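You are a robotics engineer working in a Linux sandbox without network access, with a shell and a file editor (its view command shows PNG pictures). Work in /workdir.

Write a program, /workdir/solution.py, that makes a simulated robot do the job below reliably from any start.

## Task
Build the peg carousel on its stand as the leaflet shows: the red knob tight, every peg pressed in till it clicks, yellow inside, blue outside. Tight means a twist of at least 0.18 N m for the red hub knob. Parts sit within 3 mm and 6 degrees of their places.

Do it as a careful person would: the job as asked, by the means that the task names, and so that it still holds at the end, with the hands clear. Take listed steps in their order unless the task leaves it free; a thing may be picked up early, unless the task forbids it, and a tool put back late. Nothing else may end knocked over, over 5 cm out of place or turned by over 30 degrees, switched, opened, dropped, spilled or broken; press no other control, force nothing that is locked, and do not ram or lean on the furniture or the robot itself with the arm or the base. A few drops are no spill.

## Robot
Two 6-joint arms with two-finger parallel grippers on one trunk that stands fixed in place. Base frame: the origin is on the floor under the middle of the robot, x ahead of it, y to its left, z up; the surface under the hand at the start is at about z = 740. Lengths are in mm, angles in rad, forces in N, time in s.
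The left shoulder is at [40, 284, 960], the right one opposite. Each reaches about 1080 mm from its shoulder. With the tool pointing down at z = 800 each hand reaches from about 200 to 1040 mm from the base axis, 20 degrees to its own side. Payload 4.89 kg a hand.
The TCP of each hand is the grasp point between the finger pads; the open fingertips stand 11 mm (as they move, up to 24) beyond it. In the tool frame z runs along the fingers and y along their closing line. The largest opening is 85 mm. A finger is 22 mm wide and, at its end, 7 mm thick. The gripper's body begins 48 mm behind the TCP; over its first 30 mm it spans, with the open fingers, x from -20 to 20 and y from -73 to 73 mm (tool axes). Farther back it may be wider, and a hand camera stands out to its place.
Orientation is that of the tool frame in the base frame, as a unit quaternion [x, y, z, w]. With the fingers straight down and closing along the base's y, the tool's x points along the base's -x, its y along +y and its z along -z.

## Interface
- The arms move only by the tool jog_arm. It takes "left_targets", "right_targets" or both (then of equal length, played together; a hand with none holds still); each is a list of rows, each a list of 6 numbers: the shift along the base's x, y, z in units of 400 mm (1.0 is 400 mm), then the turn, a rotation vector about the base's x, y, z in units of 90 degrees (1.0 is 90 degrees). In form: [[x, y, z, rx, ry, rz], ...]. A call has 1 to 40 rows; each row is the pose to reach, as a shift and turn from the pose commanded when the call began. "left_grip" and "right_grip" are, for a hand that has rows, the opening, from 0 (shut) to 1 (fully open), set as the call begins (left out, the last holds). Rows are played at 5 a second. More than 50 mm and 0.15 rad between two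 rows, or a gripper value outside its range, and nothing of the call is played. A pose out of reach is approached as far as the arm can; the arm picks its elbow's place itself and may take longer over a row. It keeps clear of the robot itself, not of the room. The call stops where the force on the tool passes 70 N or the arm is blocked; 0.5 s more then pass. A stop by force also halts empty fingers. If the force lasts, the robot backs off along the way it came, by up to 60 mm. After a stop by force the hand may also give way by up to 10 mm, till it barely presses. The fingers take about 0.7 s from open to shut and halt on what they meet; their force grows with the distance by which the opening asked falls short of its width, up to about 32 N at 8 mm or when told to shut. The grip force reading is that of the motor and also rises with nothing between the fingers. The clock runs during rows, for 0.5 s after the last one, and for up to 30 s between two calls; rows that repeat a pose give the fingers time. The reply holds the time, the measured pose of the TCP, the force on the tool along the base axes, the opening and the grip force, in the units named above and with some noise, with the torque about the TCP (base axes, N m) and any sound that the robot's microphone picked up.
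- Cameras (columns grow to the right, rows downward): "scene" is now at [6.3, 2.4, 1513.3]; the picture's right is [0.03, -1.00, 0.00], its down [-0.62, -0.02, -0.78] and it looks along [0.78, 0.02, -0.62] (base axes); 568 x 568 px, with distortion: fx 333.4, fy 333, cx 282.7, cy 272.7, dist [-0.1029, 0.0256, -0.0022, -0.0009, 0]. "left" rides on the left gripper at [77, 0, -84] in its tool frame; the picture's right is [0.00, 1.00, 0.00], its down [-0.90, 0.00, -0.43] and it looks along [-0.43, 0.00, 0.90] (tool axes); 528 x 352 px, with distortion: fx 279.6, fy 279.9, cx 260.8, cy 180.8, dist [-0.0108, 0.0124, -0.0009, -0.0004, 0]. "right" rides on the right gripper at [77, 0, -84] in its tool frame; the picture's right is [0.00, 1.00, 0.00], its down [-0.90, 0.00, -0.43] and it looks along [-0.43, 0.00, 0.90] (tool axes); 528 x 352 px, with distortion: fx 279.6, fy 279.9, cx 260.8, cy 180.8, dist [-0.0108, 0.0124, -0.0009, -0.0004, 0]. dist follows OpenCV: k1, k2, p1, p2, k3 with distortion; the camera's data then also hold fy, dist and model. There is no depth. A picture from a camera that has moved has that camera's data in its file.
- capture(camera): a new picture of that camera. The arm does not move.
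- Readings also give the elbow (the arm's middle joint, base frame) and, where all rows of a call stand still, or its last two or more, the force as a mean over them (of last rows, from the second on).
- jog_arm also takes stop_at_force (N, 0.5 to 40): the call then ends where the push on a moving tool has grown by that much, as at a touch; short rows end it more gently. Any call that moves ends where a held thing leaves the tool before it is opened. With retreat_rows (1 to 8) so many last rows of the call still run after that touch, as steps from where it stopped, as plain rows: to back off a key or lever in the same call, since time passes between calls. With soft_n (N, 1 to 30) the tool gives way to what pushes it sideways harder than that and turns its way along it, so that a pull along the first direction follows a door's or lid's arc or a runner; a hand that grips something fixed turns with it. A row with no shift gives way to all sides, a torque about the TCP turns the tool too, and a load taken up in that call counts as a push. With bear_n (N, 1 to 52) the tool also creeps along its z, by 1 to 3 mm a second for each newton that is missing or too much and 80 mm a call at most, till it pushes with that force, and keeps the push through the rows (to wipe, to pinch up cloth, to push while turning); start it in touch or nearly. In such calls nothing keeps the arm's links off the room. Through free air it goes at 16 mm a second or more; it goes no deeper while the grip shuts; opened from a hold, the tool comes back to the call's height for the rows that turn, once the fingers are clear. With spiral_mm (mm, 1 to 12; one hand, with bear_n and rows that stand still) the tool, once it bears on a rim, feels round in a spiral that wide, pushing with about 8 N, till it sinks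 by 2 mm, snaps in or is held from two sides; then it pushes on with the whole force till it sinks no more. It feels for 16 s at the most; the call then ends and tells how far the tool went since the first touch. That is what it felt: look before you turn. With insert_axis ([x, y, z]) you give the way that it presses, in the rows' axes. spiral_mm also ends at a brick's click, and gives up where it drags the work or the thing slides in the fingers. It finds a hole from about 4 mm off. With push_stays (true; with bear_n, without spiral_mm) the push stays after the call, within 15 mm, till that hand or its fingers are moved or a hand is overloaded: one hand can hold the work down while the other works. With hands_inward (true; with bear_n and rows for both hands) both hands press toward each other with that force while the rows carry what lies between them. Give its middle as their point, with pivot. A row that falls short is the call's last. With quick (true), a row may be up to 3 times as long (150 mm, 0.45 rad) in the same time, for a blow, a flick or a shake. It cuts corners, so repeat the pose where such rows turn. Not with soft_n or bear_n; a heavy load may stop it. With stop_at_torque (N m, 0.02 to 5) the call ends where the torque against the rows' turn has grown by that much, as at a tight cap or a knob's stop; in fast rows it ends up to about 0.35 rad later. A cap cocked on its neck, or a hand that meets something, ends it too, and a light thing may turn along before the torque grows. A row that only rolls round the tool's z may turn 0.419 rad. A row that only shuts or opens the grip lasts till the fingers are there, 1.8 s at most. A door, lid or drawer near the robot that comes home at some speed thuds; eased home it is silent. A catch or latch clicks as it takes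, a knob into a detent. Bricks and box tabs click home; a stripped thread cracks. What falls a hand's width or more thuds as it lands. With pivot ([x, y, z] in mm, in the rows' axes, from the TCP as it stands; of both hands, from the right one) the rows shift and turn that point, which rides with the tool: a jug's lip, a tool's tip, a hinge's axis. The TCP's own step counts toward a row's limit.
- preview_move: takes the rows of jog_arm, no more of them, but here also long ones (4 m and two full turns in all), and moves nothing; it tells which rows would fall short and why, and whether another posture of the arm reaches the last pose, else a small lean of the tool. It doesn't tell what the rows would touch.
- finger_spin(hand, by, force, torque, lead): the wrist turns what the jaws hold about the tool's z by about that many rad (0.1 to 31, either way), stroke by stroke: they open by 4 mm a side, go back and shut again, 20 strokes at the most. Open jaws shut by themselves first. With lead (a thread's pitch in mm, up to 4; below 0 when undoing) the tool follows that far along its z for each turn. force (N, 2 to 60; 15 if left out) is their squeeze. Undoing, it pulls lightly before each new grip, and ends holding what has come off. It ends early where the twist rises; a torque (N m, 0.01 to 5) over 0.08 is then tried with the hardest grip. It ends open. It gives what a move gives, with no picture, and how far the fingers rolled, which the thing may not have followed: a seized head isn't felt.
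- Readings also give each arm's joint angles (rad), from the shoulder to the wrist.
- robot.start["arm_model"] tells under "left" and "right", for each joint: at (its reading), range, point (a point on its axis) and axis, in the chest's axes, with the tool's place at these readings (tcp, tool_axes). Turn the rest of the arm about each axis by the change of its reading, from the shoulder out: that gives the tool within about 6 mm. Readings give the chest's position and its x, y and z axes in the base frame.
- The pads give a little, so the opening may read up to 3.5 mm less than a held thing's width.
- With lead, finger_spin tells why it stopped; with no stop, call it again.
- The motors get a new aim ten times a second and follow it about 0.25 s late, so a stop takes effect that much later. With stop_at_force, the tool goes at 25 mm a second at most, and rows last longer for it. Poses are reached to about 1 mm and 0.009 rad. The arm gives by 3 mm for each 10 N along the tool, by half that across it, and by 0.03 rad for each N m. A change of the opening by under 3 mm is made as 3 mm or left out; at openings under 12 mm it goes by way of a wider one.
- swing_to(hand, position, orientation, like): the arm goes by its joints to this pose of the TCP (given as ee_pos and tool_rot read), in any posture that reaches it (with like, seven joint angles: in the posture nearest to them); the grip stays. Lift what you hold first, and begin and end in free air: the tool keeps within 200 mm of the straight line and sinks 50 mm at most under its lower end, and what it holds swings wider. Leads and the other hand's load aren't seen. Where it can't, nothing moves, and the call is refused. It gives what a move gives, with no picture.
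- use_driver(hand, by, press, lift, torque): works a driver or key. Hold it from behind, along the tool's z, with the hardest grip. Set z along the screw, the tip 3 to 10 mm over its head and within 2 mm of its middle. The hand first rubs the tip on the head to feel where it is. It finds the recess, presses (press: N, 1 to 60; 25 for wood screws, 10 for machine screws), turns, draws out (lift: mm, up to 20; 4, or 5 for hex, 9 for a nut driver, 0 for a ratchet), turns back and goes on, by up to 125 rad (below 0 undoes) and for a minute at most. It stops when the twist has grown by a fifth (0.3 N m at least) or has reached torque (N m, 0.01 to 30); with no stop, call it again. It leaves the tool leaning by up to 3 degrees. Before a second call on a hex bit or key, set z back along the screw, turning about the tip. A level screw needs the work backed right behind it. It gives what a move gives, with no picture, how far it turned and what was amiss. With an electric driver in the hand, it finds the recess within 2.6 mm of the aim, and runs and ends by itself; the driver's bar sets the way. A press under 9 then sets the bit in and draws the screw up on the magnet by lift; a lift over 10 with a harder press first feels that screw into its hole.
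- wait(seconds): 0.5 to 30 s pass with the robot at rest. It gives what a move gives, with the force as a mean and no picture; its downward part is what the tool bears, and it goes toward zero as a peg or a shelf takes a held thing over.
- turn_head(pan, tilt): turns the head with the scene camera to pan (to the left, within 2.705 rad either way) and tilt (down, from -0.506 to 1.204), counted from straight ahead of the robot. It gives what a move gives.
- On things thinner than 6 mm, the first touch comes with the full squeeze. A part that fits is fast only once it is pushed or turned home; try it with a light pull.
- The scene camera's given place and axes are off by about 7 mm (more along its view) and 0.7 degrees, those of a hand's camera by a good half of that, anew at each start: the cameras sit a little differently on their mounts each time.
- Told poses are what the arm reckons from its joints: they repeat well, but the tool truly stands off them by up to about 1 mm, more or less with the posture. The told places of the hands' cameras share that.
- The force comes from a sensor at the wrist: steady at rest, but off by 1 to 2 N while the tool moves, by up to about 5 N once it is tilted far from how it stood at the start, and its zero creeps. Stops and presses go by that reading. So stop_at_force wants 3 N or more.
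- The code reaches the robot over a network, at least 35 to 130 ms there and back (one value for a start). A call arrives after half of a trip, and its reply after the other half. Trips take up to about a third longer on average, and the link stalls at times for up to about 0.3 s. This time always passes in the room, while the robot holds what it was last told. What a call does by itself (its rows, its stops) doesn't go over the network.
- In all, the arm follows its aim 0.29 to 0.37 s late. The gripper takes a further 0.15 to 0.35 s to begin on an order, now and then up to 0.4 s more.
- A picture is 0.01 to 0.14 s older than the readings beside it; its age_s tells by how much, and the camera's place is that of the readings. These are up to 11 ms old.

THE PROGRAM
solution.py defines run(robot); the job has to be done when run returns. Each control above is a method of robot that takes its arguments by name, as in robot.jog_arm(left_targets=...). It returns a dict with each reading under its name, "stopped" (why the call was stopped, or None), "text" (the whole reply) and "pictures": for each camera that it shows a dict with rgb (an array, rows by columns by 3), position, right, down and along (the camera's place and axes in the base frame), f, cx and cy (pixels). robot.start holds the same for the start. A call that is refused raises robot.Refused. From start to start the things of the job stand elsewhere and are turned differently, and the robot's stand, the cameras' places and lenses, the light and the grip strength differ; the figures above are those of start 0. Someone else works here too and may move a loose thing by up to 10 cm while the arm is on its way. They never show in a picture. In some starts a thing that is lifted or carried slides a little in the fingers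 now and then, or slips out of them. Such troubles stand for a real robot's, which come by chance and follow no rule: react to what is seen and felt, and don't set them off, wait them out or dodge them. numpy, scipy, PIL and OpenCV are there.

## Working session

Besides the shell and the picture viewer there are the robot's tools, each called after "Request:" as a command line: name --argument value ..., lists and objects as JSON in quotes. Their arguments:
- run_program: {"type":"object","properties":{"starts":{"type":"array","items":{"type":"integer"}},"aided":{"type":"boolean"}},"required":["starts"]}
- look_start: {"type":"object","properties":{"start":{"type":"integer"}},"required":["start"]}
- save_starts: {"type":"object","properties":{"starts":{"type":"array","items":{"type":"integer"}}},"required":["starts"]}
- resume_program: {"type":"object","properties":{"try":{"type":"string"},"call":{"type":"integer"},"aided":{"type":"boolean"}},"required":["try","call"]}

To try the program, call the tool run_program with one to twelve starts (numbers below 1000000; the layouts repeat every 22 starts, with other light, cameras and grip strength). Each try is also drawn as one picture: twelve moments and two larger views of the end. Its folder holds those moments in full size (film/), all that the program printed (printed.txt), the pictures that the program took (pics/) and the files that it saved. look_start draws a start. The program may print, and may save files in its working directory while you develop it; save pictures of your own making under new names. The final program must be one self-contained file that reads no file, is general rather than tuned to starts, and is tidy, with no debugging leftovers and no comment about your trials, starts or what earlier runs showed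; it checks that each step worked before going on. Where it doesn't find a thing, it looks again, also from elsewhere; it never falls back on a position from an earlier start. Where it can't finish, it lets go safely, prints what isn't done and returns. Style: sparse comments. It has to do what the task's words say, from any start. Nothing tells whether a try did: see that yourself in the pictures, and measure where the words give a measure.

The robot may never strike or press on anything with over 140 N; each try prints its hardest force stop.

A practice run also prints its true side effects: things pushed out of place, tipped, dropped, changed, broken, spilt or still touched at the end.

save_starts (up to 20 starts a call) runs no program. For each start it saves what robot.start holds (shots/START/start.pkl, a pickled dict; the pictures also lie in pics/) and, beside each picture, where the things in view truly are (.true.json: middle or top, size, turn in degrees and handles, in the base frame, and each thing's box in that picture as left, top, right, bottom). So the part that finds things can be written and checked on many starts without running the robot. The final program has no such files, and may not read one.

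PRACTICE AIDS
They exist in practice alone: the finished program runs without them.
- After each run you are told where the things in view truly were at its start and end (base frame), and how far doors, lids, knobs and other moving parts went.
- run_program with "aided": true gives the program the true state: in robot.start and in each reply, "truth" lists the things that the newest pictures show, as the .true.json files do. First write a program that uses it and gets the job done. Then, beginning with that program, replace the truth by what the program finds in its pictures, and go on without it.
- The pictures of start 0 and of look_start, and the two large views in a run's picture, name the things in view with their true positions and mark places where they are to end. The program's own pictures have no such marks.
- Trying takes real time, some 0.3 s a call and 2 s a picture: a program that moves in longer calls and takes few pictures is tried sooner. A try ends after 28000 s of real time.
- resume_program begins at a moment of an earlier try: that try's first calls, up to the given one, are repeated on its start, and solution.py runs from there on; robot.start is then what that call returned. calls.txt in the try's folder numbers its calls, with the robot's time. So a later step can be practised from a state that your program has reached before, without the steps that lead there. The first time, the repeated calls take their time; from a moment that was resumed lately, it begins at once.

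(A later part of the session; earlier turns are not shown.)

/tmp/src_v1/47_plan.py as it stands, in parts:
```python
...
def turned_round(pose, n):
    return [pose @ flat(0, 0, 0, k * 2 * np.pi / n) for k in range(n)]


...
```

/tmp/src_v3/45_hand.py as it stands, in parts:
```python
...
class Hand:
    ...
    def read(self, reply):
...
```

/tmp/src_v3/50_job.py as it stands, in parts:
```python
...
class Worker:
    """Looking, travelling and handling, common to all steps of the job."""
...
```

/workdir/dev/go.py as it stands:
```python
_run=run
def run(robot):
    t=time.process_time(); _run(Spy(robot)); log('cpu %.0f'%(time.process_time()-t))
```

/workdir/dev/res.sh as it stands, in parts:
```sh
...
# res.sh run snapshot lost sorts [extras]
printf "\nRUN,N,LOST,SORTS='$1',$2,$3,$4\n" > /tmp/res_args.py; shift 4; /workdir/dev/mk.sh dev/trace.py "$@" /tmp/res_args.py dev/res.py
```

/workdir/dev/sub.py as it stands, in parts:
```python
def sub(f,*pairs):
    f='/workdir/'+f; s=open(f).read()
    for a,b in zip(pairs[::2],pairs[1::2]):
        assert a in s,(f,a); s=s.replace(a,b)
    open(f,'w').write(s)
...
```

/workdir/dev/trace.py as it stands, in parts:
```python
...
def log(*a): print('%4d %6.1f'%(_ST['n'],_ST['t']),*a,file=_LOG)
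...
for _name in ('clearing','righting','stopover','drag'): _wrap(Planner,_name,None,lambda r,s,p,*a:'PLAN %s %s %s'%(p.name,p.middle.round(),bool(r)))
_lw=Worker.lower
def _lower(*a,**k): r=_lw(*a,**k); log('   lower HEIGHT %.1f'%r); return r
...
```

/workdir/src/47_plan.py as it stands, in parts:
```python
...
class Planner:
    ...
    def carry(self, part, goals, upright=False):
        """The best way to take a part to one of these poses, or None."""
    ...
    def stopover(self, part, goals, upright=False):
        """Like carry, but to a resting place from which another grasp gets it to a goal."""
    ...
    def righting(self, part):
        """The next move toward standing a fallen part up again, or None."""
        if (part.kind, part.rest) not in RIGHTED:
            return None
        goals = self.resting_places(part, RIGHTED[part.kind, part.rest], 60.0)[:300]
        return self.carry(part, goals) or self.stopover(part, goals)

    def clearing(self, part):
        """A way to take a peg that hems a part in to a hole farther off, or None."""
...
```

```bash
cd /workdir && for r in 9 14 18; do echo == $r; grep -E "INJECT|KNOB|notice_stray|SETBACK in (pick|set_down)| pick [lr]|left the tool|set_down|heard|PLAN" runs/022_start$r/log.txt | sed 's/  */ /g' | cut -c1-140; done
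```

```text
== 9
 40 80.9 INJECT tip to 1 True
 40 80.9 pick right red knob rest 0 [ 839.11 -563.03 740. ] rpy[ 0. 0. 17.3] lean 30
 50 100.6 set_down [ 575.65 -663.25 756. ] rpy[-0. 90. 0.]
 65 129.0 notice_stray missing [] last red knob rest 1 [ 575.83 -662.65 756.12] rpy[-175.3 89.2 -174.4]
 65 129.0 KNOB rest 1 [ 575.83 -662.65 756.12] rpy[-175.3 89.2 -174.4]
 65 129.0 righting PLAN red knob [ 588. -662. 756.] True 
 65 129.0 pick right red knob rest 1 [ 575.83 -662.65 756.12] rpy[-175.3 89.2 -174.4] lean 31
 74 148.5 set_down [ 587.65 -663.25 740. ] rpy[ 0. 0. 150.]
 75 150.1 jog_ r 22 p [598.1, -662.1, 887.6] F [-1.2, 0.4, -0.2] o 0.0 stopped in row 5 (right hand): the held thing left the tool; the comm
 75 150.1 SETBACK in set_down the right hand was stopped on its way
 85 169.8 notice_stray missing [] last red knob rest 2 [ 712.02 -627.71 758.73] rpy[-179.9 -3.2 75.3]
 85 169.8 KNOB rest 2 [ 712.02 -627.71 758.73] rpy[-179.9 -3.2 75.3]
 85 169.8 righting PLAN red knob [ 712. -627. 747.] True 
 85 169.8 pick right red knob rest 2 [ 712.02 -627.71 758.73] rpy[-179.9 -3.2 75.3] lean -58
 94 188.7 set_down [ 635.65 -303.25 756. ] rpy[-0. 90. 0.]
 109 219.8 notice_stray missing [] last red knob rest 1 [ 635.74 -309.81 755.2 ] rpy[-132.5 86.5 -132.7]
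 109 219.8 KNOB rest 1 [ 635.74 -309.81 755.2 ] rpy[-132.5 86.5 -132.7]
 109 219.8 stopover PLAN red knob [ 648. -310. 755.] True (1.8s)
 109 219.8 righting PLAN red knob [ 648. -310. 755.] True (1.9s)
 109 219.8 pick right red knob rest 1 [ 635.74 -309.81 755.2 ] rpy[-132.5 86.5 -132.7] lean -2
 117 236.7 set_down [ 551.65 -582.86 756. ] rpy[60. 90. 0.]
 131 262.3 notice_stray missing [] last red knob rest 1 [ 552.87 -581.93 756.15] rpy[101.4 88.8 41.4]
 131 262.3 KNOB rest 1 [ 552.87 -581.93 756.15] rpy[101.4 88.8 41.4]
 131 262.3 righting PLAN red knob [ 559. -592. 756.] True 
 131 262.3 pick right red knob rest 1 [ 552.87 -581.93 756.15] rpy[101.4 88.8 41.4] lean -55
 139 279.4 set_down [ 647.65 -303.25 740. ] rpy[0. 0. 0.]
 148 297.8 KNOB rest 0 [ 646.96 -303.43 740. ] rpy[ 0. 0. -24.6]
 148 297.8 INJECT tip to 1 True
 148 297.8 pick left red knob rest 0 [ 646.96 -303.43 740. ] rpy[ 0. 0. -24.6] lean 50
 158 320.1 set_down [695.65 236.75 756. ] rpy[-0. 90. 0.]
 173 348.5 notice_stray missing [] last red knob rest 1 [696.82 237.98 756.82] rpy[-137.3 86.4 -141.5]
 173 348.5 INJECT tip to 2 True
 173 348.5 pick right red knob rest 1 [696.82 237.98 756.82] rpy[-137.3 86.4 -141.5] lean -52
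 183 374.4 set_down [ 647.65 -303.25 758. ] rpy[180. 0. -0.]
 198 405.5 notice_stray missing [] last red knob rest 2 [ 647.74 -303.51 758.6 ] rpy[179.9 -1.9 -98.5]
 198 405.5 KNOB rest 2 [ 647.74 -303.51 758.6 ] rpy[179.9 -1.9 -98.5]
 198 405.5 stopover PLAN red knob [ 648. -304. 747.] True (2.2s)
 198 405.5 righting PLAN red knob [ 648. -304. 747.] True (2.3s)
 198 405.5 pick right red knob rest 2 [ 647.74 -303.51 758.6 ] rpy[179.9 -1.9 -98.5] lean -8
 207 427.0 set_down [ 592.65 -278.25 758. ] rpy[180. 0. 30.]
 222 454.9 notice_stray missing [] last red knob rest 2 [ 592.84 -278.07 758.86] rpy[ 179.9 -0.1 -104.6]
 222 454.9 KNOB rest 2 [ 592.84 -278.07 758.86] rpy[ 179.9 -0.1 -104.6]
 222 454.9 stopover PLAN red knob [ 593. -278. 747.] True (4.3s)
 222 454.9 righting PLAN red knob [ 593. -278. 747.] True (4.4s)
 222 454.9 pick left red knob rest 2 [ 592.84 -278.07 758.86] rpy[ 179.9 -0.1 -104.6] lean 0
 232 483.6 set_down [ 592.65 -243.25 758. ] rpy[180. 0. -60.]
 247 515.7 notice_stray missing [] last red knob rest 2 [ 591.61 -242.97 758.65] rpy[-179.9 -2.6 -104.7]
 247 515.7 KNOB rest 2 [ 591.61 -242.97 758.65] rpy[-179.9 -2.6 -104.7]
 247 515.7 stopover PLAN red knob [ 591. -243. 747.] True (4.2s)
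 247 515.7 righting PLAN red knob [ 591. -243. 747.] True (4.3s)
 247 515.7 pick left red knob rest 2 [ 591.61 -242.97 758.65] rpy[-179.9 -2.6 -104.7] lean 3
 256 542.2 set_down [ 592.65 -243.25 758. ] rpy[180. 0. -60.]
 271 574.2 notice_stray missing [] last red knob rest 2 [ 591.22 -244.09 758.57] rpy[ 179.8 2.5 -105.1]
 271 574.2 KNOB rest 2 [ 591.22 -244.09 758.57] rpy[ 179.8 2.5 -105.1]
 271 574.2 stopover PLAN red knob [ 591. -244. 747.] True (4.1s)
 271 574.2 righting PLAN red knob [ 591. -244. 747.] True (4.2s)
 271 574.2 pick left red knob rest 2 [ 591.22 -244.09 758.57] rpy[ 179.8 2.5 -105.1] lean -2
 280 600.6 set_down [ 592.65 -243.25 758. ] rpy[180. 0. -60.]
 295 632.5 notice_stray missing [] last red knob rest 2 [ 591.36 -242.82 758.56] rpy[-179.9 -1.2 -104.7]
 295 632.5 KNOB rest 2 [ 591.36 -242.82 758.56] rpy[-179.9 -1.2 -104.7]
 295 632.5 stopover PLAN red knob [ 591. -243. 747.] True (4.0s)
 295 632.5 righting PLAN red knob [ 591. -243. 747.] True (4.1s)
 295 632.5 pick left red knob rest 2 [ 591.36 -242.82 758.56] rpy[-179.9 -1.2 -104.7] lean 1
 304 657.9 set_down [ 592.65 -243.25 758. ] rpy[180. 0. -60.]
 319 689.6 notice_stray missing [] last red knob rest 2 [ 591.39 -243.71 758.42] rpy[ 179.9 2.4 -104.7]
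 319 689.6 KNOB rest 2 [ 591.39 -243.71 758.42] rpy[ 179.9 2.4 -104.7]
 319 689.6 stopover PLAN red knob [ 591. -243. 746.] True (4.3s)
 319 689.6 righting PLAN red knob [ 591. -243. 746.] True (4.4s)
 319 689.6 pick left red knob rest 2 [ 591.39 -243.71 758.42] rpy[ 179.9 2.4 -104.7] lean -2
 328 716.2 set_down [ 592.65 -243.25 758. ] rpy[180. 0. -60.]
 343 748.3 notice_stray missing [] last red knob rest 2 [ 591.02 -244.05 758.64] rpy[-179.9 -0.5 76. ]
 343 748.3 KNOB rest 2 [ 591.02 -244.05 758.64] rpy[-179.9 -0.5 76. ]
 343 748.3 righting PLAN red knob [ 591. -244. 747.] True 
 343 748.3 pick right red knob rest 2 [ 591.02 -244.05 758.64] rpy[-179.9 -0.5 76. ] lean -56
 352 768.3 set_down [ 635.65 -303.25 756. ] rpy[-0. 90. 0.]
 367 798.5 notice_stray missing [] last red knob rest 1 [ 634.18 -304.62 756.36] rpy[-161. 87.5 -160.8]
 367 798.5 KNOB rest 1 [ 634.18 -304.62 756.36] rpy[-161. 87.5 -160.8]
 367 798.5 stopover PLAN red knob [ 646. -305. 756.] True (1.8s)
 367 798.5 righting PLAN red knob [ 646. -305. 756.] True (1.9s)
 367 798.5 pick right red knob rest 1 [ 634.18 -304.62 756.36] rpy[-161. 87.5 -160.8] lean -2
 375 815.0 set_down [652.25 -4.25 756. ] rpy[-30. 90. 0.]
 396 862.1 notice_stray missing [] last red knob rest 1 [652.79 -5.76 756.94] rpy[-136.6 87.4 -105.4]
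== 14
 40 76.8 stopover PLAN red knob [ 788. -526. 752.] True (1.8s)
 40 76.8 pick right red knob rest 0 [ 787.75 -526.05 740. ] rpy[ 0. 0. -16.5] lean 0
 50 98.4 set_down [ 668.08 -562.98 740. ] rpy[ 0. 0. 90.]
 56 109.7 INJECT tip to 1 True
 56 109.7 pick right red knob rest 0 [ 668.08 -562.98 740. ] rpy[ 0. 0. 90.] lean -55
 64 125.2 set_down [665.08 -92.98 756. ] rpy[-180. 90. 0.]
 79 153.4 notice_stray missing [] last red knob rest 1 [664.63 -93.14 756.39] rpy[ 40.9 87.7 -139.1]
 79 153.4 KNOB rest 1 [664.63 -93.14 756.39] rpy[ 40.9 87.7 -139.1]
 79 153.4 righting PLAN red knob [653. -93. 757.] True 
 79 153.4 pick right red knob rest 1 [664.63 -93.14 756.39] rpy[ 40.9 87.7 -139.1] lean 48
 87 168.6 set_down [ 593.08 -572.98 740. ] rpy[ 0. 0. 150.]
 96 185.5 KNOB rest 0 [ 592.83 -572.39 740. ] rpy[ 0. 0. 12.1]
 96 185.5 INJECT tip to 1 True
 96 185.5 pick right red knob rest 0 [ 592.83 -572.39 740. ] rpy[ 0. 0. 12.1] lean 30
 104 196.9 set_down [ 581.08 -572.98 756. ] rpy[-0. 90. 0.]
 119 223.9 notice_stray missing [] last red knob rest 1 [ 581.04 -566.5 756.21] rpy[-130.9 86.2 -132.7]
 119 223.9 stopover PLAN red knob [ 593. -567. 756.] True (1.9s)
 119 223.9 pick right red knob rest 1 [ 581.04 -566.5 756.21] rpy[-130.9 86.2 -132.7] lean -3
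 127 240.8 set_down [ 592.08 -573.37 756. ] rpy[-60. 90. 0.]
 141 264.6 notice_stray missing [] last red knob rest 1 [ 594.54 -574.04 755.78] rpy[-179.7 88.8 -120.2]
 141 264.6 INJECT tip to 2 True
 141 264.6 pick right red knob rest 1 [ 592.08 -573.37 756. ] rpy[-60. 90. 0.] lean -55
 150 283.5 set_down [ 653.08 -572.98 758. ] rpy[180. 0. -30.]
 156 295.6 KNOB rest 1 [ 594.54 -574.04 755.78] rpy[-179.7 88.8 -120.2]
 156 295.6 stopover PLAN red knob [ 601. -564. 756.] True (1.1s)
 156 295.6 righting PLAN red knob [ 601. -564. 756.] True (1.3s)
 156 295.6 pick right red knob rest 1 [ 594.54 -574.04 755.78] rpy[-179.7 88.8 -120.2] lean -1
 159 303.4 SETBACK in pick the red knob is not where it was
 168 319.6 notice_stray missing [] last red knob rest 2 [ 652.59 -571.94 758.77] rpy[ 180. 0.4 -109.3]
 168 319.6 KNOB rest 2 [ 652.59 -571.94 758.77] rpy[ 180. 0.4 -109.3]
 168 319.6 stopover PLAN red knob [ 653. -572. 747.] True (2.1s)
 168 319.6 righting PLAN red knob [ 653. -572. 747.] True (2.2s)
 168 319.6 pick right red knob rest 2 [ 652.59 -571.94 758.77] rpy[ 180. 0.4 -109.3] lean 0
 176 334.1 set_down [ 668.08 -562.98 758. ] rpy[180. 0. 150.]
 190 358.1 notice_stray missing [] last red knob rest 2 [ 668.21 -562.93 758.76] rpy[-180. -0.1 -165.8]
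 190 358.1 KNOB rest 2 [ 668.21 -562.93 758.76] rpy[-180. -0.1 -165.8]
 190 358.1 righting PLAN red knob [ 668. -563. 747.] True 
 190 358.1 pick right red knob rest 2 [ 668.21 -562.93 758.76] rpy[-180. -0.1 -165.8] lean -55
 198 373.0 set_down [ 582.69 -566.98 756. ] rpy[30. 90. 0.]
 213 401.4 notice_stray missing [] last red knob rest 1 [ 582.58 -567.57 756.56] rpy[-126.6 86.4 -155.9]
 213 401.4 KNOB rest 1 [ 582.58 -567.57 756.56] rpy[-126.6 86.4 -155.9]
 213 401.4 righting PLAN red knob [ 593. -573. 756.] True 
 213 401.4 pick right red knob rest 1 [ 582.58 -567.57 756.56] rpy[-126.6 86.4 -155.9] lean -57
 221 416.3 set_down [ 593.08 -572.98 740. ] rpy[ 0. 0. -30.]
 230 431.8 KNOB rest 0 [ 592.04 -572.25 740. ] rpy[ 0. 0. 16.3]
== 18
 52 99.7 INJECT tip to 1 True
 52 99.7 pick right red knob rest 0 [ 918.55 -415.71 740. ] rpy[ 0. 0. 23.4] lean 30
 60 113.2 set_down [ 595.92 -556.99 756. ] rpy[-0. 90. 0.]
 75 139.9 notice_stray missing [] last red knob rest 1 [ 596.65 -558.5 755.92] rpy[23.9 88.8 26.7]
 75 139.9 KNOB rest 1 [ 596.65 -558.5 755.92] rpy[23.9 88.8 26.7]
 75 139.9 righting PLAN red knob [ 609. -558. 756.] True 
 75 139.9 pick right red knob rest 1 [ 596.65 -558.5 755.92] rpy[23.9 88.8 26.7] lean -54
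 83 154.4 set_down [667.92 103.01 740. ] rpy[ 0. 0. 30.]
 93 179.3 KNOB rest 0 [667.41 102.08 740. ] rpy[ 0. 0. -15.8]
 93 179.3 INJECT tip to 1 True
 93 179.3 pick left red knob rest 0 [667.41 102.08 740. ] rpy[ 0. 0. -15.8] lean 40
 101 191.6 set_down [655.92 223.01 756. ] rpy[-0. 90. 0.]
 116 217.3 notice_stray missing [] last red knob rest 1 [656.67 232.44 756.76] rpy[-133.9 84.9 -137.7]
 116 217.3 INJECT tip to 2 True
 116 217.3 pick right red knob rest 1 [656.67 232.44 756.76] rpy[-133.9 84.9 -137.7] lean -51
 125 241.0 set_down [667.92 103.01 758. ] rpy[180. 0. 30.]
 141 277.1 notice_stray missing [] last red knob rest 2 [667.61 102.37 759. ] rpy[ 180. 0.2 -171.9]
 141 277.1 KNOB rest 2 [667.61 102.37 759. ] rpy[ 180. 0.2 -171.9]
 141 277.1 stopover PLAN red knob [668. 102. 747.] True (3.7s)
 141 277.1 righting PLAN red knob [668. 102. 747.] True (3.8s)
 141 277.1 pick right red knob rest 2 [667.61 102.37 759. ] rpy[ 180. 0.2 -171.9] lean 0
 150 302.3 set_down [682.92 143.01 758. ] rpy[-180. 0. -150.]
 165 332.4 notice_stray missing [] last red knob rest 2 [682.99 142.16 758.63] rpy[-179.6 -3. 31.6]
 165 332.4 KNOB rest 2 [682.99 142.16 758.63] rpy[-179.6 -3. 31.6]
 165 332.4 righting PLAN red knob [683. 143. 747.] True 
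 165 332.4 pick right red knob rest 2 [682.99 142.16 758.63] rpy[-179.6 -3. 31.6] lean 33
 174 353.8 set_down [ 618.31 -562.99 756. ] rpy[-150. 90. 0.]
 189 382.3 notice_stray missing [] last red knob rest 1 [ 619.41 -558.95 755.27] rpy[ 61.7 80.7 -146.4]
 189 382.3 KNOB rest 1 [ 619.41 -558.95 755.27] rpy[ 61.7 80.7 -146.4]
 189 382.3 righting PLAN red knob [ 609. -553. 756.] True 
 189 382.3 pick right red knob rest 1 [ 619.41 -558.95 755.27] rpy[ 61.7 80.7 -146.4] lean 45
 198 398.6 set_down [ 607.92 -556.99 740. ] rpy[ 0. 0. 150.]
 207 413.1 KNOB rest 0 [ 608.43 -557.67 740. ] rpy[ 0. 0. -27.5]
```

```bash
cd /workdir && python3 - <<'E'
exec(open('dev/sub.py').read())
sub('src/47_plan.py','''        return self.carry(part, goals) or self.stopover(part, goals)

    def clearing''','''        for alike in turned_round(part.pose, 8 if (part.kind, part.rest) == ("knob", 2) else 1):
            part.pose = alike
            if way := self.carry(part, goals):
                return way
        return self.stopover(part, goals)

    def clearing''')
sub('dev/trace.py',"_lw=Worker.lower","""def _tb(name):
    f=getattr(Job,name)
    def g(s):
        try: return f(s)
        except Setback: raise
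        except Exception: log('CRASH',traceback.format_exc()); raise
    setattr(Job,name,g)
_tb('build'); _tb('stand_clear')
_lw=Worker.lower""")
E
cp -r src /tmp/src_v4; dev/mk.sh dev/trace.py dev/go.py; df -h /workdir | tail -1; du -sh runs
```

```text
1950 solution.py
/dev/vda        252G  3.5G   78G   5% /
2.1G	runs
```

Request:
run_program --starts '[22,23,25,27,29,30,34,38,44,45,49,52]'

```text
start 22: the program ran to its end; ended at 1234 s after 630 calls; force stops 0; side effects: none; picture: runs/023_start22/film.png
truly, at the start (base frame, mm): carousel arm middle [642.0, 235.0, 748.0], turned -109.0 degrees; carousel arm middle [736.0, 263.0, 748.0], turned -76.0 degrees; carousel arm middle [813.0, 344.0, 748.0], turned -92.0 degrees; carousel arm middle [861.0, 313.0, 748.0], turned -86.0 degrees; carousel arm middle [898.0, 328.0, 748.0], turned -89.0 degrees; carousel arm middle [945.0, 283.0, 748.0], turned -84.0 degrees; locking disc middle [1083.0, -162.0, 748.0], turned -100.0 degrees; red hub knob middle [973.0, -271.0, 749.0], turned -81.0 degrees; yellow swivel peg middle [677.0, -250.0, 784.0], turned -78.0 degrees; yellow swivel peg middle [768.0, -391.0, 784.0], turned -78.0 degrees; yellow swivel peg middle [805.0, -276.0, 784.0], turned -78.0 degrees; yellow swivel peg middle [698.0, -352.0, 784.0], turned -78.0 degrees; yellow swivel peg middle [736.0, -238.0, 784.0], turned -78.0 degrees; yellow swivel peg middle [826.0, -378.0, 784.0], turned -78.0 degrees; blue swivel peg middle [746.0, -289.0, 784.0], turned -78.0 degrees; blue swivel peg middle [688.0, -301.0, 784.0], turned -78.0 degrees
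truly, at the end (base frame, mm): carousel arm middle [907.0, 82.0, 837.0], turned 31.0 degrees; carousel arm middle [825.0, 128.0, 837.0], turned 92.0 degrees; carousel arm middle [830.0, -59.0, 837.0], turned -88.0 degrees; carousel arm middle [908.0, -11.0, 837.0], turned -29.0 degrees; carousel arm middle [746.0, 78.0, 837.0], turned 152.0 degrees; carousel arm middle [748.0, -14.0, 837.0], turned -148.0 degrees; locking disc middle [827.0, 34.0, 853.0], turned -88.0 degrees; red hub knob middle [827.0, 34.0, 870.0], turned -91.0 degrees; yellow swivel peg middle [825.0, 130.0, 873.0], turned -88.0 degrees; yellow swivel peg middle [744.0, 79.0, 873.0], turned -29.0 degrees; yellow swivel peg middle [910.0, -12.0, 873.0], turned -29.0 degrees; yellow swivel peg middle [746.0, -15.0, 873.0], turned 31.0 degrees; yellow swivel peg middle [909.0, 83.0, 873.0], turned 29.0 degrees; yellow swivel peg middle [830.0, -61.0, 873.0], turned 91.0 degrees; blue swivel peg middle [824.0, 190.0, 873.0], turned -88.0 degrees; blue swivel peg middle [691.0, 108.0, 873.0], turned -28.0 degrees
The carousel is built.

start 23: the program ran to its end; ended at 961 s after 510 calls; force stops 0; side effects: none; picture: runs/023_start23/film.png
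truly, at the start (base frame, mm): carousel arm middle [734.0, 76.0, 748.0], turned -85.0 degrees; carousel arm middle [820.0, 138.0, 748.0], turned -103.0 degrees; carousel arm middle [849.0, 116.0, 748.0], turned -102.0 degrees; carousel arm middle [890.0, 99.0, 748.0], turned -102.0 degrees; carousel arm middle [1023.0, 35.0, 748.0], turned -115.0 degrees; carousel arm middle [962.0, 112.0, 748.0], turned -97.0 degrees; locking disc middle [975.0, -470.0, 748.0], turned -79.0 degrees; red hub knob middle [818.0, -499.0, 749.0], turned -85.0 degrees; yellow swivel peg middle [583.0, -440.0, 784.0], turned -78.0 degrees; yellow swivel peg middle [674.0, -580.0, 784.0], turned -78.0 degrees; yellow swivel peg middle [711.0, -466.0, 784.0], turned -78.0 degrees; yellow swivel peg middle [604.0, -542.0, 784.0], turned -78.0 degrees; yellow swivel peg middle [641.0, -428.0, 784.0], turned -78.0 degrees; yellow swivel peg middle [733.0, -568.0, 784.0], turned -78.0 degrees; blue swivel peg middle [652.0, -479.0, 784.0], turned -78.0 degrees; blue swivel peg middle [593.0, -491.0, 784.0], turned -78.0 degrees
truly, at the end (base frame, mm): carousel arm middle [884.0, -158.0, 837.0], turned 18.0 degrees; carousel arm middle [816.0, -96.0, 837.0], turned 77.0 degrees; carousel arm middle [706.0, -213.0, 837.0], turned -163.0 degrees; carousel arm middle [727.0, -123.0, 837.0], turned 137.0 degrees; carousel arm middle [776.0, -277.0, 837.0], turned -102.0 degrees; carousel arm middle [864.0, -249.0, 837.0], turned -42.0 degrees; locking disc middle [796.0, -186.0, 853.0], turned -71.0 degrees; red hub knob middle [796.0, -186.0, 870.0], turned -85.0 degrees; yellow swivel peg middle [817.0, -94.0, 873.0], turned 78.0 degrees; yellow swivel peg middle [726.0, -121.0, 873.0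], turned -42.0 degrees; yellow swivel peg middle [865.0, -250.0, 873.0], turned -43.0 degrees; yellow swivel peg middle [886.0, -157.0, 873.0], turned 17.0 degrees; yellow swivel peg middle [775.0, -279.0, 873.0], turned 77.0 degrees; yellow swivel peg middle [705.0, -214.0, 873.0], turned 17.0 degrees; blue swivel peg middle [943.0, -139.0, 873.0], turned 18.0 degrees; blue swivel peg middle [830.0, -35.0, 873.0], turned 78.0 degrees
The carousel is built.

start 25: the program ran to its end; ended at 998 s after 543 calls; force stops 0; side effects: none; picture: runs/023_start25/film.png
truly, at the start (base frame, mm): carousel arm middle [675.0, 180.0, 748.0], turned -128.0 degrees; carousel arm middle [776.0, 236.0, 748.0], turned -100.0 degrees; carousel arm middle [830.0, 253.0, 748.0], turned -90.0 degrees; carousel arm middle [874.0, 259.0, 748.0], turned -94.0 degrees; carousel arm middle [920.0, 306.0, 748.0], turned -96.0 degrees; carousel arm middle [1041.0, 224.0, 748.0], turned -102.0 degrees; locking disc middle [970.0, -242.0, 748.0], turned -107.0 degrees; red hub knob middle [1000.0, -347.0, 749.0], turned -115.0 degrees; yellow swivel peg middle [645.0, -264.0, 784.0], turned -55.0 degrees; yellow swivel peg middle [784.0, -358.0, 784.0], turned -55.0 degrees; yellow swivel peg middle [773.0, -238.0, 784.0], turned -55.0 degrees; yellow swivel peg middle [705.0, -349.0, 784.0], turned -55.0 degrees; yellow swivel peg middle [695.0, -230.0, 784.0], turned -55.0 degrees; yellow swivel peg middle [833.0, -323.0, 784.0], turned -55.0 degrees; blue swivel peg middle [724.0, -272.0, 784.0], turned -55.0 degrees; blue swivel peg middle [675.0, -307.0, 784.0], turned -55.0 degrees
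truly, at the end (base frame, mm): carousel arm middle [817.0, -120.0, 837.0], turned -94.0 degrees; carousel arm middle [745.0, 24.0, 837.0], turned 147.0 degrees; carousel arm middle [828.0, 66.0, 837.0], turned 87.0 degrees; carousel arm middle [740.0, -69.0, 837.0], turned -153.0 degrees; carousel arm middle [906.0, 15.0, 837.0], turned 28.0 degrees; carousel arm middle [901.0, -78.0, 837.0], turned -33.0 degrees; locking disc middle [823.0, -27.0, 853.0], turned -105.0 degrees; red hub knob middle [823.0, -27.0, 870.0], turned -101.0 degrees; yellow swivel peg middle [829.0, 68.0, 873.0], turned -94.0 degrees; yellow swivel peg middle [903.0, -79.0, 873.0], turned -32.0 degrees; yellow swivel peg middle [738.0, -70.0, 873.0], turned 26.0 degrees; yellow swivel peg middle [908.0, 16.0, 873.0], turned 26.0 degrees; yellow swivel peg middle [744.0, 25.0, 873.0], turned -33.0 degrees; yellow swivel peg middle [817.0, -122.0, 873.0], turned 87.0 degrees; blue swivel peg middle [693.0, 58.0, 873.0], turned -33.0 degrees; blue swivel peg middle [831.0, 128.0, 873.0], turned -93.0 degrees
The carousel is built.

start 27: the program ran to its end; ended at 1180 s after 599 calls; force stops 0; side effects: none; picture: runs/023_start27/film.png
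truly, at the start (base frame, mm): carousel arm middle [594.0, 396.0, 748.0], turned -68.0 degrees; carousel arm middle [661.0, 415.0, 748.0], turned -58.0 degrees; carousel arm middle [719.0, 464.0, 748.0], turned -84.0 degrees; carousel arm middle [778.0, 469.0, 748.0], turned -79.0 degrees; carousel arm middle [924.0, 466.0, 748.0], turned -56.0 degrees; carousel arm middle [822.0, 533.0, 748.0], turned -60.0 degrees; locking disc middle [997.0, 14.0, 748.0], turned -75.0 degrees; red hub knob middle [1061.0, -83.0, 749.0], turned -69.0 degrees; yellow swivel peg middle [802.0, -71.0, 784.0], turned -102.0 degrees; yellow swivel peg middle [829.0, -236.0, 784.0], turned -102.0 degrees; yellow swivel peg middle [909.0, -146.0, 784.0], turned -102.0 degrees; yellow swivel peg middle [781.0, -172.0, 784.0], turned -102.0 degrees; yellow swivel peg middle [861.0, -83.0, 784.0], turned -102.0 degrees; yellow swivel peg middle [888.0, -248.0, 784.0], turned -102.0 degrees; blue swivel peg middle [850.0, -134.0, 784.0], turned -102.0 degrees; blue swivel peg middle [792.0, -122.0, 784.0], turned -102.0 degrees
truly, at the end (base frame, mm): carousel arm middle [785.0, 271.0, 837.0], turned 102.0 degrees; carousel arm middle [873.0, 244.0, 837.0], turned 44.0 degrees; carousel arm middle [716.0, 208.0, 837.0], turned 163.0 degrees; carousel arm middle [737.0, 117.0, 837.0], turned -137.0 degrees; carousel arm middle [894.0, 153.0, 837.0], turned -17.0 degrees; carousel arm middle [825.0, 90.0, 837.0], turned -77.0 degrees; locking disc middle [804.0, 181.0, 853.0], turned -17.0 degrees; red hub knob middle [805.0, 181.0, 870.0], turned 121.0 degrees; yellow swivel peg middle [736.0, 116.0, 873.0], turned -137.0 degrees; yellow swivel peg middle [826.0, 88.0, 873.0], turned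 103.0 degrees; yellow swivel peg middle [784.0, 273.0, 873.0], turned 102.0 degrees; yellow swivel peg middle [895.0, 152.0, 873.0], turned -16.0 degrees; yellow swivel peg middle [874.0, 246.0, 873.0], turned 43.0 degrees; yellow swivel peg middle [714.0, 209.0, 873.0], turned 163.0 degrees; blue swivel peg middle [657.0, 226.0, 873.0], turned 163.0 degrees; blue swivel peg middle [918.0, 287.0, 873.0], turned 43.0 degrees
The carousel is built.

start 29: the program ran to its end; ended at 1056 s after 547 calls; force stops 0; side effects: none; picture: runs/023_start29/film.png
truly, at the start (base frame, mm): carousel arm middle [706.0, 321.0, 748.0], turned -77.0 degrees; carousel arm middle [757.0, 344.0, 748.0], turned -85.0 degrees; carousel arm middle [800.0, 295.0, 748.0], turned -89.0 degrees; carousel arm middle [848.0, 395.0, 748.0], turned -84.0 degrees; carousel arm middle [1004.0, 261.0, 748.0], turned -81.0 degrees; carousel arm middle [921.0, 412.0, 748.0], turned -77.0 degrees; locking disc middle [994.0, -163.0, 748.0], turned -76.0 degrees; red hub knob middle [955.0, -318.0, 749.0], turned -88.0 degrees; yellow swivel peg middle [688.0, -181.0, 784.0], turned -59.0 degrees; yellow swivel peg middle [820.0, -283.0, 784.0], turned -59.0 degrees; yellow swivel peg middle [817.0, -163.0, 784.0], turned -59.0 degrees; yellow swivel peg middle [742.0, -270.0, 784.0], turned -59.0 degrees; yellow swivel peg middle [739.0, -150.0, 784.0], turned -59.0 degrees; yellow swivel peg middle [872.0, -251.0, 784.0], turned -59.0 degrees; blue swivel peg middle [766.0, -194.0, 784.0], turned -59.0 degrees; blue swivel peg middle [715.0, -225.0, 784.0], turned -59.0 degrees
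truly, at the end (base frame, mm): carousel arm middle [836.0, -32.0, 837.0], turned -87.0 degrees; carousel arm middle [753.0, 10.0, 837.0], turned -146.0 degrees; carousel arm middle [909.0, 111.0, 837.0], turned 34.0 degrees; carousel arm middle [748.0, 102.0, 837.0], turned 154.0 degrees; carousel arm middle [914.0, 18.0, 837.0], turned -27.0 degrees; carousel arm middle [826.0, 153.0, 837.0], turned 94.0 degrees; locking disc middle [830.0, 60.0, 853.0], turned -73.0 degrees; red hub knob middle [831.0, 61.0, 870.0], turned -67.0 degrees; yellow swivel peg middle [826.0, 155.0, 873.0], turned -87.0 degrees; yellow swivel peg middle [915.0, 18.0, 873.0], turned -27.0 degrees; yellow swivel peg middle [752.0, 9.0, 873.0], turned 33.0 degrees; yellow swivel peg middle [910.0, 113.0, 873.0], turned 33.0 degrees; yellow swivel peg middle [746.0, 103.0, 873.0], turned -27.0 degrees; yellow swivel peg middle [836.0, -34.0, 873.0], turned 93.0 degrees; blue swivel peg middle [702.0, -25.0, 873.0], turned 34.0 degrees; blue swivel peg middle [822.0, 215.0, 873.0], turned -86.0 degrees
The carousel is built.

start 30: the program ran to its end; ended at 925 s after 507 calls; force stops 0; side effects: none; picture: runs/023_start30/film.png
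truly, at the start (base frame, mm): carousel arm middle [461.0, 513.0, 748.0], turned -56.0 degrees; carousel arm middle [484.0, 641.0, 748.0], turned -27.0 degrees; carousel arm middle [542.0, 695.0, 748.0], turned -57.0 degrees; carousel arm middle [569.0, 730.0, 748.0], turned -57.0 degrees; carousel arm middle [715.0, 732.0, 748.0], turned -55.0 degrees; carousel arm middle [671.0, 698.0, 748.0], turned -44.0 degrees; red hub knob middle [965.0, 266.0, 749.0], turned -37.0 degrees; yellow swivel peg middle [770.0, 180.0, 784.0], turned -52.0 degrees; yellow swivel peg middle [914.0, 95.0, 784.0], turned -52.0 degrees; yellow swivel peg middle [834.0, 98.0, 784.0], turned -52.0 degrees; yellow swivel peg middle [961.0, 132.0, 784.0], turned -52.0 degrees; blue swivel peg middle [802.0, 139.0, 784.0], turned -52.0 degrees; blue swivel peg middle [929.0, 173.0, 784.0], turned -52.0 degrees; blue swivel peg middle [881.0, 135.0, 784.0], turned -52.0 degrees; blue swivel peg middle [866.0, 58.0, 784.0], turned -52.0 degrees; carousel hub middle [711.0, 458.0, 814.0], turned -57.0 degrees
truly, at the end (base frame, mm): carousel arm middle [763.0, 380.0, 837.0], turned -56.0 degrees; carousel arm middle [804.0, 463.0, 837.0], turned 4.0 degrees; carousel arm middle [619.0, 451.0, 837.0], turned -176.0 degrees; carousel arm middle [669.0, 374.0, 837.0], turned -117.0 degrees; carousel arm middle [659.0, 534.0, 837.0], turned 124.0 degrees; carousel arm middle [753.0, 540.0, 837.0], turned 64.0 degrees; locking disc middle [711.0, 457.0, 853.0], turned -12.0 degrees; red hub knob middle [711.0, 457.0, 870.0], turned -61.0 degrees; yellow swivel peg middle [668.0, 372.0, 873.0], turned 63.0 degrees; yellow swivel peg middle [764.0, 378.0, 873.0], turned -56.0 degrees; yellow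 swivel peg middle [754.0, 542.0, 873.0], turned 63.0 degrees; yellow swivel peg middle [617.0, 451.0, 873.0], turned 3.0 degrees; yellow swivel peg middle [806.0, 463.0, 873.0], turned 3.0 degrees; yellow swivel peg middle [658.0, 536.0, 873.0], turned -57.0 degrees; blue swivel peg middle [641.0, 319.0, 873.0], turned 63.0 degrees; blue swivel peg middle [780.0, 596.0, 873.0], turned 64.0 degrees
The carousel is built.

start 34: the program ran to its end; ended at 1053 s after 519 calls; force stops 0; side effects: none; picture: runs/023_start34/film.png
truly, at the start (base frame, mm): carousel arm middle [714.0, 370.0, 748.0], turned -94.0 degrees; carousel arm middle [780.0, 333.0, 748.0], turned -85.0 degrees; carousel arm middle [818.0, 366.0, 748.0], turned -89.0 degrees; carousel arm middle [858.0, 356.0, 748.0], turned -89.0 degrees; carousel arm middle [1007.0, 269.0, 748.0], turned -74.0 degrees; carousel arm middle [925.0, 413.0, 748.0], turned -77.0 degrees; locking disc middle [1050.0, -172.0, 748.0], turned -55.0 degrees; red hub knob middle [946.0, -287.0, 749.0], turned -87.0 degrees; yellow swivel peg middle [717.0, -169.0, 784.0], turned -71.0 degrees; yellow swivel peg middle [823.0, -298.0, 784.0], turned -71.0 degrees; yellow swivel peg middle [847.0, -180.0, 784.0], turned -71.0 degrees; yellow swivel peg middle [750.0, -268.0, 784.0], turned -71.0 degrees; yellow swivel peg middle [773.0, -150.0, 784.0], turned -71.0 degrees; yellow swivel peg middle [880.0, -279.0, 784.0], turned -71.0 degrees; blue swivel peg middle [790.0, -199.0, 784.0], turned -71.0 degrees; blue swivel peg middle [733.0, -218.0, 784.0], turned -71.0 degrees
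truly, at the end (base frame, mm): carousel arm middle [927.0, 110.0, 837.0], turned 34.0 degrees; carousel arm middle [773.0, 7.0, 837.0], turned -145.0 degrees; carousel arm middle [856.0, -34.0, 837.0], turned -86.0 degrees; carousel arm middle [767.0, 100.0, 837.0], turned 154.0 degrees; carousel arm middle [933.0, 17.0, 837.0], turned -26.0 degrees; carousel arm middle [844.0, 151.0, 837.0], turned 94.0 degrees; locking disc middle [851.0, 59.0, 853.0], turned -55.0 degrees; red hub knob middle [850.0, 58.0, 870.0], turned -66.0 degrees; yellow swivel peg middle [844.0, 153.0, 873.0], turned -87.0 degrees; yellow swivel peg middle [935.0, 16.0, 873.0], turned -27.0 degrees; yellow swivel peg middle [765.0, 100.0, 873.0], turned -27.0 degrees; yellow swivel peg middle [929.0, 111.0, 873.0], turned 35.0 degrees; yellow swivel peg middle [771.0, 5.0, 873.0], turned 33.0 degrees; yellow swivel peg middle [857.0, -36.0, 873.0], turned 94.0 degrees; blue swivel peg middle [711.0, 127.0, 873.0], turned -26.0 degrees; blue swivel peg middle [839.0, 213.0, 873.0], turned -86.0 degrees
The carousel is built.

start 38: the program ran to its end; ended at 914 s after 489 calls; force stops 0; side effects: none; picture: runs/023_start38/film.png
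truly, at the start (base frame, mm): carousel arm middle [711.0, -73.0, 748.0], turned -112.0 degrees; carousel arm middle [756.0, -182.0, 748.0], turned -97.0 degrees; carousel arm middle [862.0, -148.0, 748.0], turned -119.0 degrees; carousel arm middle [903.0, -166.0, 748.0], turned -124.0 degrees; carousel arm middle [944.0, -181.0, 748.0], turned -124.0 degrees; carousel arm middle [937.0, -289.0, 748.0], turned -113.0 degrees; locking disc middle [704.0, -711.0, 748.0], turned -119.0 degrees; red hub knob middle [598.0, -755.0, 749.0], turned -110.0 degrees; yellow swivel peg middle [517.0, -504.0, 784.0], turned -135.0 degrees; yellow swivel peg middle [450.0, -657.0, 784.0], turned -135.0 degrees; yellow swivel peg middle [566.0, -626.0, 784.0], turned -135.0 degrees; yellow swivel peg middle [444.0, -578.0, 784.0], turned -135.0 degrees; yellow swivel peg middle [493.0, -699.0, 784.0], turned -135.0 degrees; blue swivel peg middle [523.0, -583.0, 784.0], turned -135.0 degrees; blue swivel peg middle [480.0, -541.0, 784.0], turned -135.0 degrees; blue swivel peg middle [529.0, -662.0, 784.0], turned -135.0 degrees
truly, at the end (base frame, mm): carousel arm middle [756.0, -341.0, 837.0], turned 60.0 degrees; carousel arm middle [802.0, -422.0, 837.0], turned 0.0 degrees; carousel arm middle [755.0, -502.0, 837.0], turned -60.0 degrees; carousel arm middle [663.0, -340.0, 837.0], turned 120.0 degrees; carousel arm middle [616.0, -421.0, 837.0], turned -180.0 degrees; carousel arm middle [662.0, -502.0, 837.0], turned -120.0 degrees; locking disc middle [710.0, -421.0, 853.0], turned -100.0 degrees; red hub knob middle [709.0, -421.0, 870.0], turned -106.0 degrees; yellow swivel peg middle [614.0, -421.0, 873.0], turned 179.0 degrees; yellow swivel peg middle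 [757.0, -340.0, 873.0], turned 60.0 degrees; yellow swivel peg middle [756.0, -504.0, 873.0], turned 120.0 degrees; yellow swivel peg middle [661.0, -504.0, 873.0], turned -120.0 degrees; yellow swivel peg middle [804.0, -422.0, 873.0], turned 179.0 degrees; yellow swivel peg middle [662.0, -339.0, 873.0], turned -61.0 degrees; blue swivel peg middle [554.0, -421.0, 873.0], turned 180.0 degrees; blue swivel peg middle [786.0, -556.0, 873.0], turned 120.0 degrees
The carousel is built.

start 44: the program ran to its end; ended at 1082 s after 563 calls; force stops 0; side effects: none; picture: runs/023_start44/film.png
truly, at the start (base frame, mm): carousel arm middle [642.0, 235.0, 748.0], turned -109.0 degrees; carousel arm middle [736.0, 263.0, 748.0], turned -76.0 degrees; carousel arm middle [813.0, 344.0, 748.0], turned -92.0 degrees; carousel arm middle [861.0, 313.0, 748.0], turned -86.0 degrees; carousel arm middle [898.0, 328.0, 748.0], turned -89.0 degrees; carousel arm middle [945.0, 283.0, 748.0], turned -84.0 degrees; locking disc middle [1083.0, -162.0, 748.0], turned -100.0 degrees; red hub knob middle [973.0, -271.0, 749.0], turned -81.0 degrees; yellow swivel peg middle [677.0, -250.0, 784.0], turned -78.0 degrees; yellow swivel peg middle [768.0, -391.0, 784.0], turned -78.0 degrees; yellow swivel peg middle [805.0, -276.0, 784.0], turned -78.0 degrees; yellow swivel peg middle [698.0, -352.0, 784.0], turned -78.0 degrees; yellow swivel peg middle [736.0, -238.0, 784.0], turned -78.0 degrees; yellow swivel peg middle [826.0, -378.0, 784.0], turned -78.0 degrees; blue swivel peg middle [746.0, -289.0, 784.0], turned -78.0 degrees; blue swivel peg middle [688.0, -301.0, 784.0], turned -78.0 degrees
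truly, at the end (base frame, mm): carousel arm middle [909.0, -11.0, 837.0], turned -29.0 degrees; carousel arm middle [826.0, 128.0, 837.0], turned 91.0 degrees; carousel arm middle [746.0, 79.0, 837.0], turned 152.0 degrees; carousel arm middle [830.0, -59.0, 837.0], turned -88.0 degrees; carousel arm middle [908.0, 82.0, 837.0], turned 31.0 degrees; carousel arm middle [748.0, -13.0, 837.0], turned -149.0 degrees; locking disc middle [828.0, 35.0, 853.0], turned -88.0 degrees; red hub knob middle [828.0, 34.0, 870.0], turned -115.0 degrees; yellow swivel peg middle [826.0, 130.0, 873.0], turned -89.0 degrees; yellow swivel peg middle [745.0, 80.0, 873.0], turned -30.0 degrees; yellow swivel peg middle [747.0, -14.0, 873.0], turned 30.0 degrees; yellow swivel peg middle [830.0, -61.0, 873.0], turned 91.0 degrees; yellow swivel peg middle [909.0, 83.0, 873.0], turned 30.0 degrees; yellow swivel peg middle [910.0, -12.0, 873.0], turned -30.0 degrees; blue swivel peg middle [832.0, -121.0, 873.0], turned 92.0 degrees; blue swivel peg middle [824.0, 190.0, 873.0], turned -88.0 degrees
The carousel is built.

start 45: the program ran to its end; ended at 943 s after 518 calls; force stops 0; side effects: none; picture: runs/023_start45/film.png
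truly, at the start (base frame, mm): carousel arm middle [734.0, 76.0, 748.0], turned -85.0 degrees; carousel arm middle [820.0, 138.0, 748.0], turned -103.0 degrees; carousel arm middle [849.0, 116.0, 748.0], turned -102.0 degrees; carousel arm middle [890.0, 99.0, 748.0], turned -102.0 degrees; carousel arm middle [1023.0, 35.0, 748.0], turned -115.0 degrees; carousel arm middle [962.0, 112.0, 748.0], turned -97.0 degrees; locking disc middle [975.0, -470.0, 748.0], turned -79.0 degrees; red hub knob middle [818.0, -499.0, 749.0], turned -85.0 degrees; yellow swivel peg middle [583.0, -440.0, 784.0], turned -78.0 degrees; yellow swivel peg middle [674.0, -580.0, 784.0], turned -78.0 degrees; yellow swivel peg middle [711.0, -466.0, 784.0], turned -78.0 degrees; yellow swivel peg middle [604.0, -542.0, 784.0], turned -78.0 degrees; yellow swivel peg middle [641.0, -428.0, 784.0], turned -78.0 degrees; yellow swivel peg middle [733.0, -568.0, 784.0], turned -78.0 degrees; blue swivel peg middle [652.0, -479.0, 784.0], turned -78.0 degrees; blue swivel peg middle [593.0, -491.0, 784.0], turned -78.0 degrees
truly, at the end (base frame, mm): carousel arm middle [884.0, -158.0, 837.0], turned 18.0 degrees; carousel arm middle [815.0, -96.0, 837.0], turned 78.0 degrees; carousel arm middle [706.0, -213.0, 837.0], turned -163.0 degrees; carousel arm middle [728.0, -123.0, 837.0], turned 137.0 degrees; carousel arm middle [776.0, -277.0, 837.0], turned -102.0 degrees; carousel arm middle [864.0, -249.0, 837.0], turned -42.0 degrees; locking disc middle [795.0, -186.0, 853.0], turned -72.0 degrees; red hub knob middle [796.0, -186.0, 870.0], turned -87.0 degrees; yellow swivel peg middle [705.0, -214.0, 873.0], turned 18.0 degrees; yellow swivel peg middle [816.0, -94.0, 873.0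], turned 78.0 degrees; yellow swivel peg middle [866.0, -251.0, 873.0], turned -43.0 degrees; yellow swivel peg middle [886.0, -157.0, 873.0], turned 18.0 degrees; yellow swivel peg middle [775.0, -279.0, 873.0], turned 78.0 degrees; yellow swivel peg middle [726.0, -122.0, 873.0], turned -43.0 degrees; blue swivel peg middle [943.0, -138.0, 873.0], turned 18.0 degrees; blue swivel peg middle [828.0, -35.0, 873.0], turned 78.0 degrees
The carousel is built.

start 49: the program ran to its end; ended at 1244 s after 617 calls; force stops 0; side effects: none; picture: runs/023_start49/film.png
truly, at the start (base frame, mm): carousel arm middle [594.0, 396.0, 748.0], turned -68.0 degrees; carousel arm middle [661.0, 415.0, 748.0], turned -58.0 degrees; carousel arm middle [719.0, 464.0, 748.0], turned -84.0 degrees; carousel arm middle [778.0, 469.0, 748.0], turned -79.0 degrees; carousel arm middle [924.0, 466.0, 748.0], turned -56.0 degrees; carousel arm middle [822.0, 533.0, 748.0], turned -60.0 degrees; locking disc middle [997.0, 14.0, 748.0], turned -75.0 degrees; red hub knob middle [1061.0, -83.0, 749.0], turned -69.0 degrees; yellow swivel peg middle [802.0, -71.0, 784.0], turned -102.0 degrees; yellow swivel peg middle [829.0, -236.0, 784.0], turned -102.0 degrees; yellow swivel peg middle [909.0, -146.0, 784.0], turned -102.0 degrees; yellow swivel peg middle [781.0, -172.0, 784.0], turned -102.0 degrees; yellow swivel peg middle [861.0, -83.0, 784.0], turned -102.0 degrees; yellow swivel peg middle [888.0, -248.0, 784.0], turned -102.0 degrees; blue swivel peg middle [850.0, -134.0, 784.0], turned -102.0 degrees; blue swivel peg middle [792.0, -122.0, 784.0], turned -102.0 degrees
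truly, at the end (base frame, mm): carousel arm middle [783.0, 271.0, 837.0], turned 103.0 degrees; carousel arm middle [873.0, 244.0, 837.0], turned 42.0 degrees; carousel arm middle [716.0, 208.0, 837.0], turned 163.0 degrees; carousel arm middle [737.0, 117.0, 837.0], turned -137.0 degrees; carousel arm middle [894.0, 155.0, 837.0], turned -17.0 degrees; carousel arm middle [827.0, 91.0, 837.0], turned -76.0 degrees; locking disc middle [805.0, 180.0, 853.0], turned -16.0 degrees; red hub knob middle [805.0, 181.0, 870.0], turned 128.0 degrees; yellow swivel peg middle [736.0, 116.0, 873.0], turned -137.0 degrees; yellow swivel peg middle [783.0, 273.0, 873.0], turned 104.0 degrees; yellow swivel peg middle [827.0, 89.0, 873.0], turned -77.0 degrees; yellow swivel peg middle [895.0, 154.0, 873.0], turned -17.0 degrees; yellow swivel peg middle [874.0, 245.0, 873.0], turned 45.0 degrees; yellow swivel peg middle [714.0, 208.0, 873.0], turned 163.0 degrees; blue swivel peg middle [657.0, 226.0, 873.0], turned 164.0 degrees; blue swivel peg middle [692.0, 75.0, 873.0], turned -137.0 degrees
The carousel is built.

start 52: the program ran to its end; ended at 926 s after 499 calls; force stops 0; side effects: none; picture: runs/023_start52/film.png
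truly, at the start (base frame, mm): carousel arm middle [461.0, 513.0, 748.0], turned -56.0 degrees; carousel arm middle [484.0, 641.0, 748.0], turned -27.0 degrees; carousel arm middle [542.0, 695.0, 748.0], turned -57.0 degrees; carousel arm middle [569.0, 730.0, 748.0], turned -57.0 degrees; carousel arm middle [715.0, 732.0, 748.0], turned -55.0 degrees; carousel arm middle [671.0, 698.0, 748.0], turned -44.0 degrees; yellow swivel peg middle [770.0, 180.0, 784.0], turned -52.0 degrees; yellow swivel peg middle [914.0, 95.0, 784.0], turned -52.0 degrees; yellow swivel peg middle [834.0, 98.0, 784.0], turned -52.0 degrees; yellow swivel peg middle [817.0, 217.0, 784.0], turned -52.0 degrees; blue swivel peg middle [849.0, 176.0, 784.0], turned -52.0 degrees; blue swivel peg middle [802.0, 139.0, 784.0], turned -52.0 degrees; blue swivel peg middle [881.0, 135.0, 784.0], turned -52.0 degrees; blue swivel peg middle [866.0, 58.0, 784.0], turned -52.0 degrees; carousel hub middle [711.0, 458.0, 814.0], turned -57.0 degrees
truly, at the end (base frame, mm): carousel arm middle [762.0, 379.0, 837.0], turned -56.0 degrees; carousel arm middle [804.0, 463.0, 837.0], turned 4.0 degrees; carousel arm middle [619.0, 451.0, 837.0], turned -175.0 degrees; carousel arm middle [669.0, 375.0, 837.0], turned -117.0 degrees; carousel arm middle [660.0, 534.0, 837.0], turned 124.0 degrees; carousel arm middle [753.0, 541.0, 837.0], turned 64.0 degrees; locking disc middle [711.0, 457.0, 853.0], turned -21.0 degrees; red hub knob middle [711.0, 457.0, 870.0], turned -19.0 degrees; yellow swivel peg middle [617.0, 451.0, 873.0], turned 3.0 degrees; yellow swivel peg middle [763.0, 378.0, 873.0], turned -56.0 degrees; yellow swivel peg middle [754.0, 543.0, 873.0], turned 64.0 degrees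; yellow swivel peg middle [668.0, 373.0, 873.0], turned 64.0 degrees; yellow swivel peg middle [806.0, 463.0, 873.0], turned 4.0 degrees; yellow swivel peg middle [659.0, 536.0, 873.0], turned -57.0 degrees; blue swivel peg middle [797.0, 328.0, 873.0], turned -56.0 degrees; blue swivel peg middle [780.0, 597.0, 873.0], turned 64.0 degrees
The carousel is built.
```

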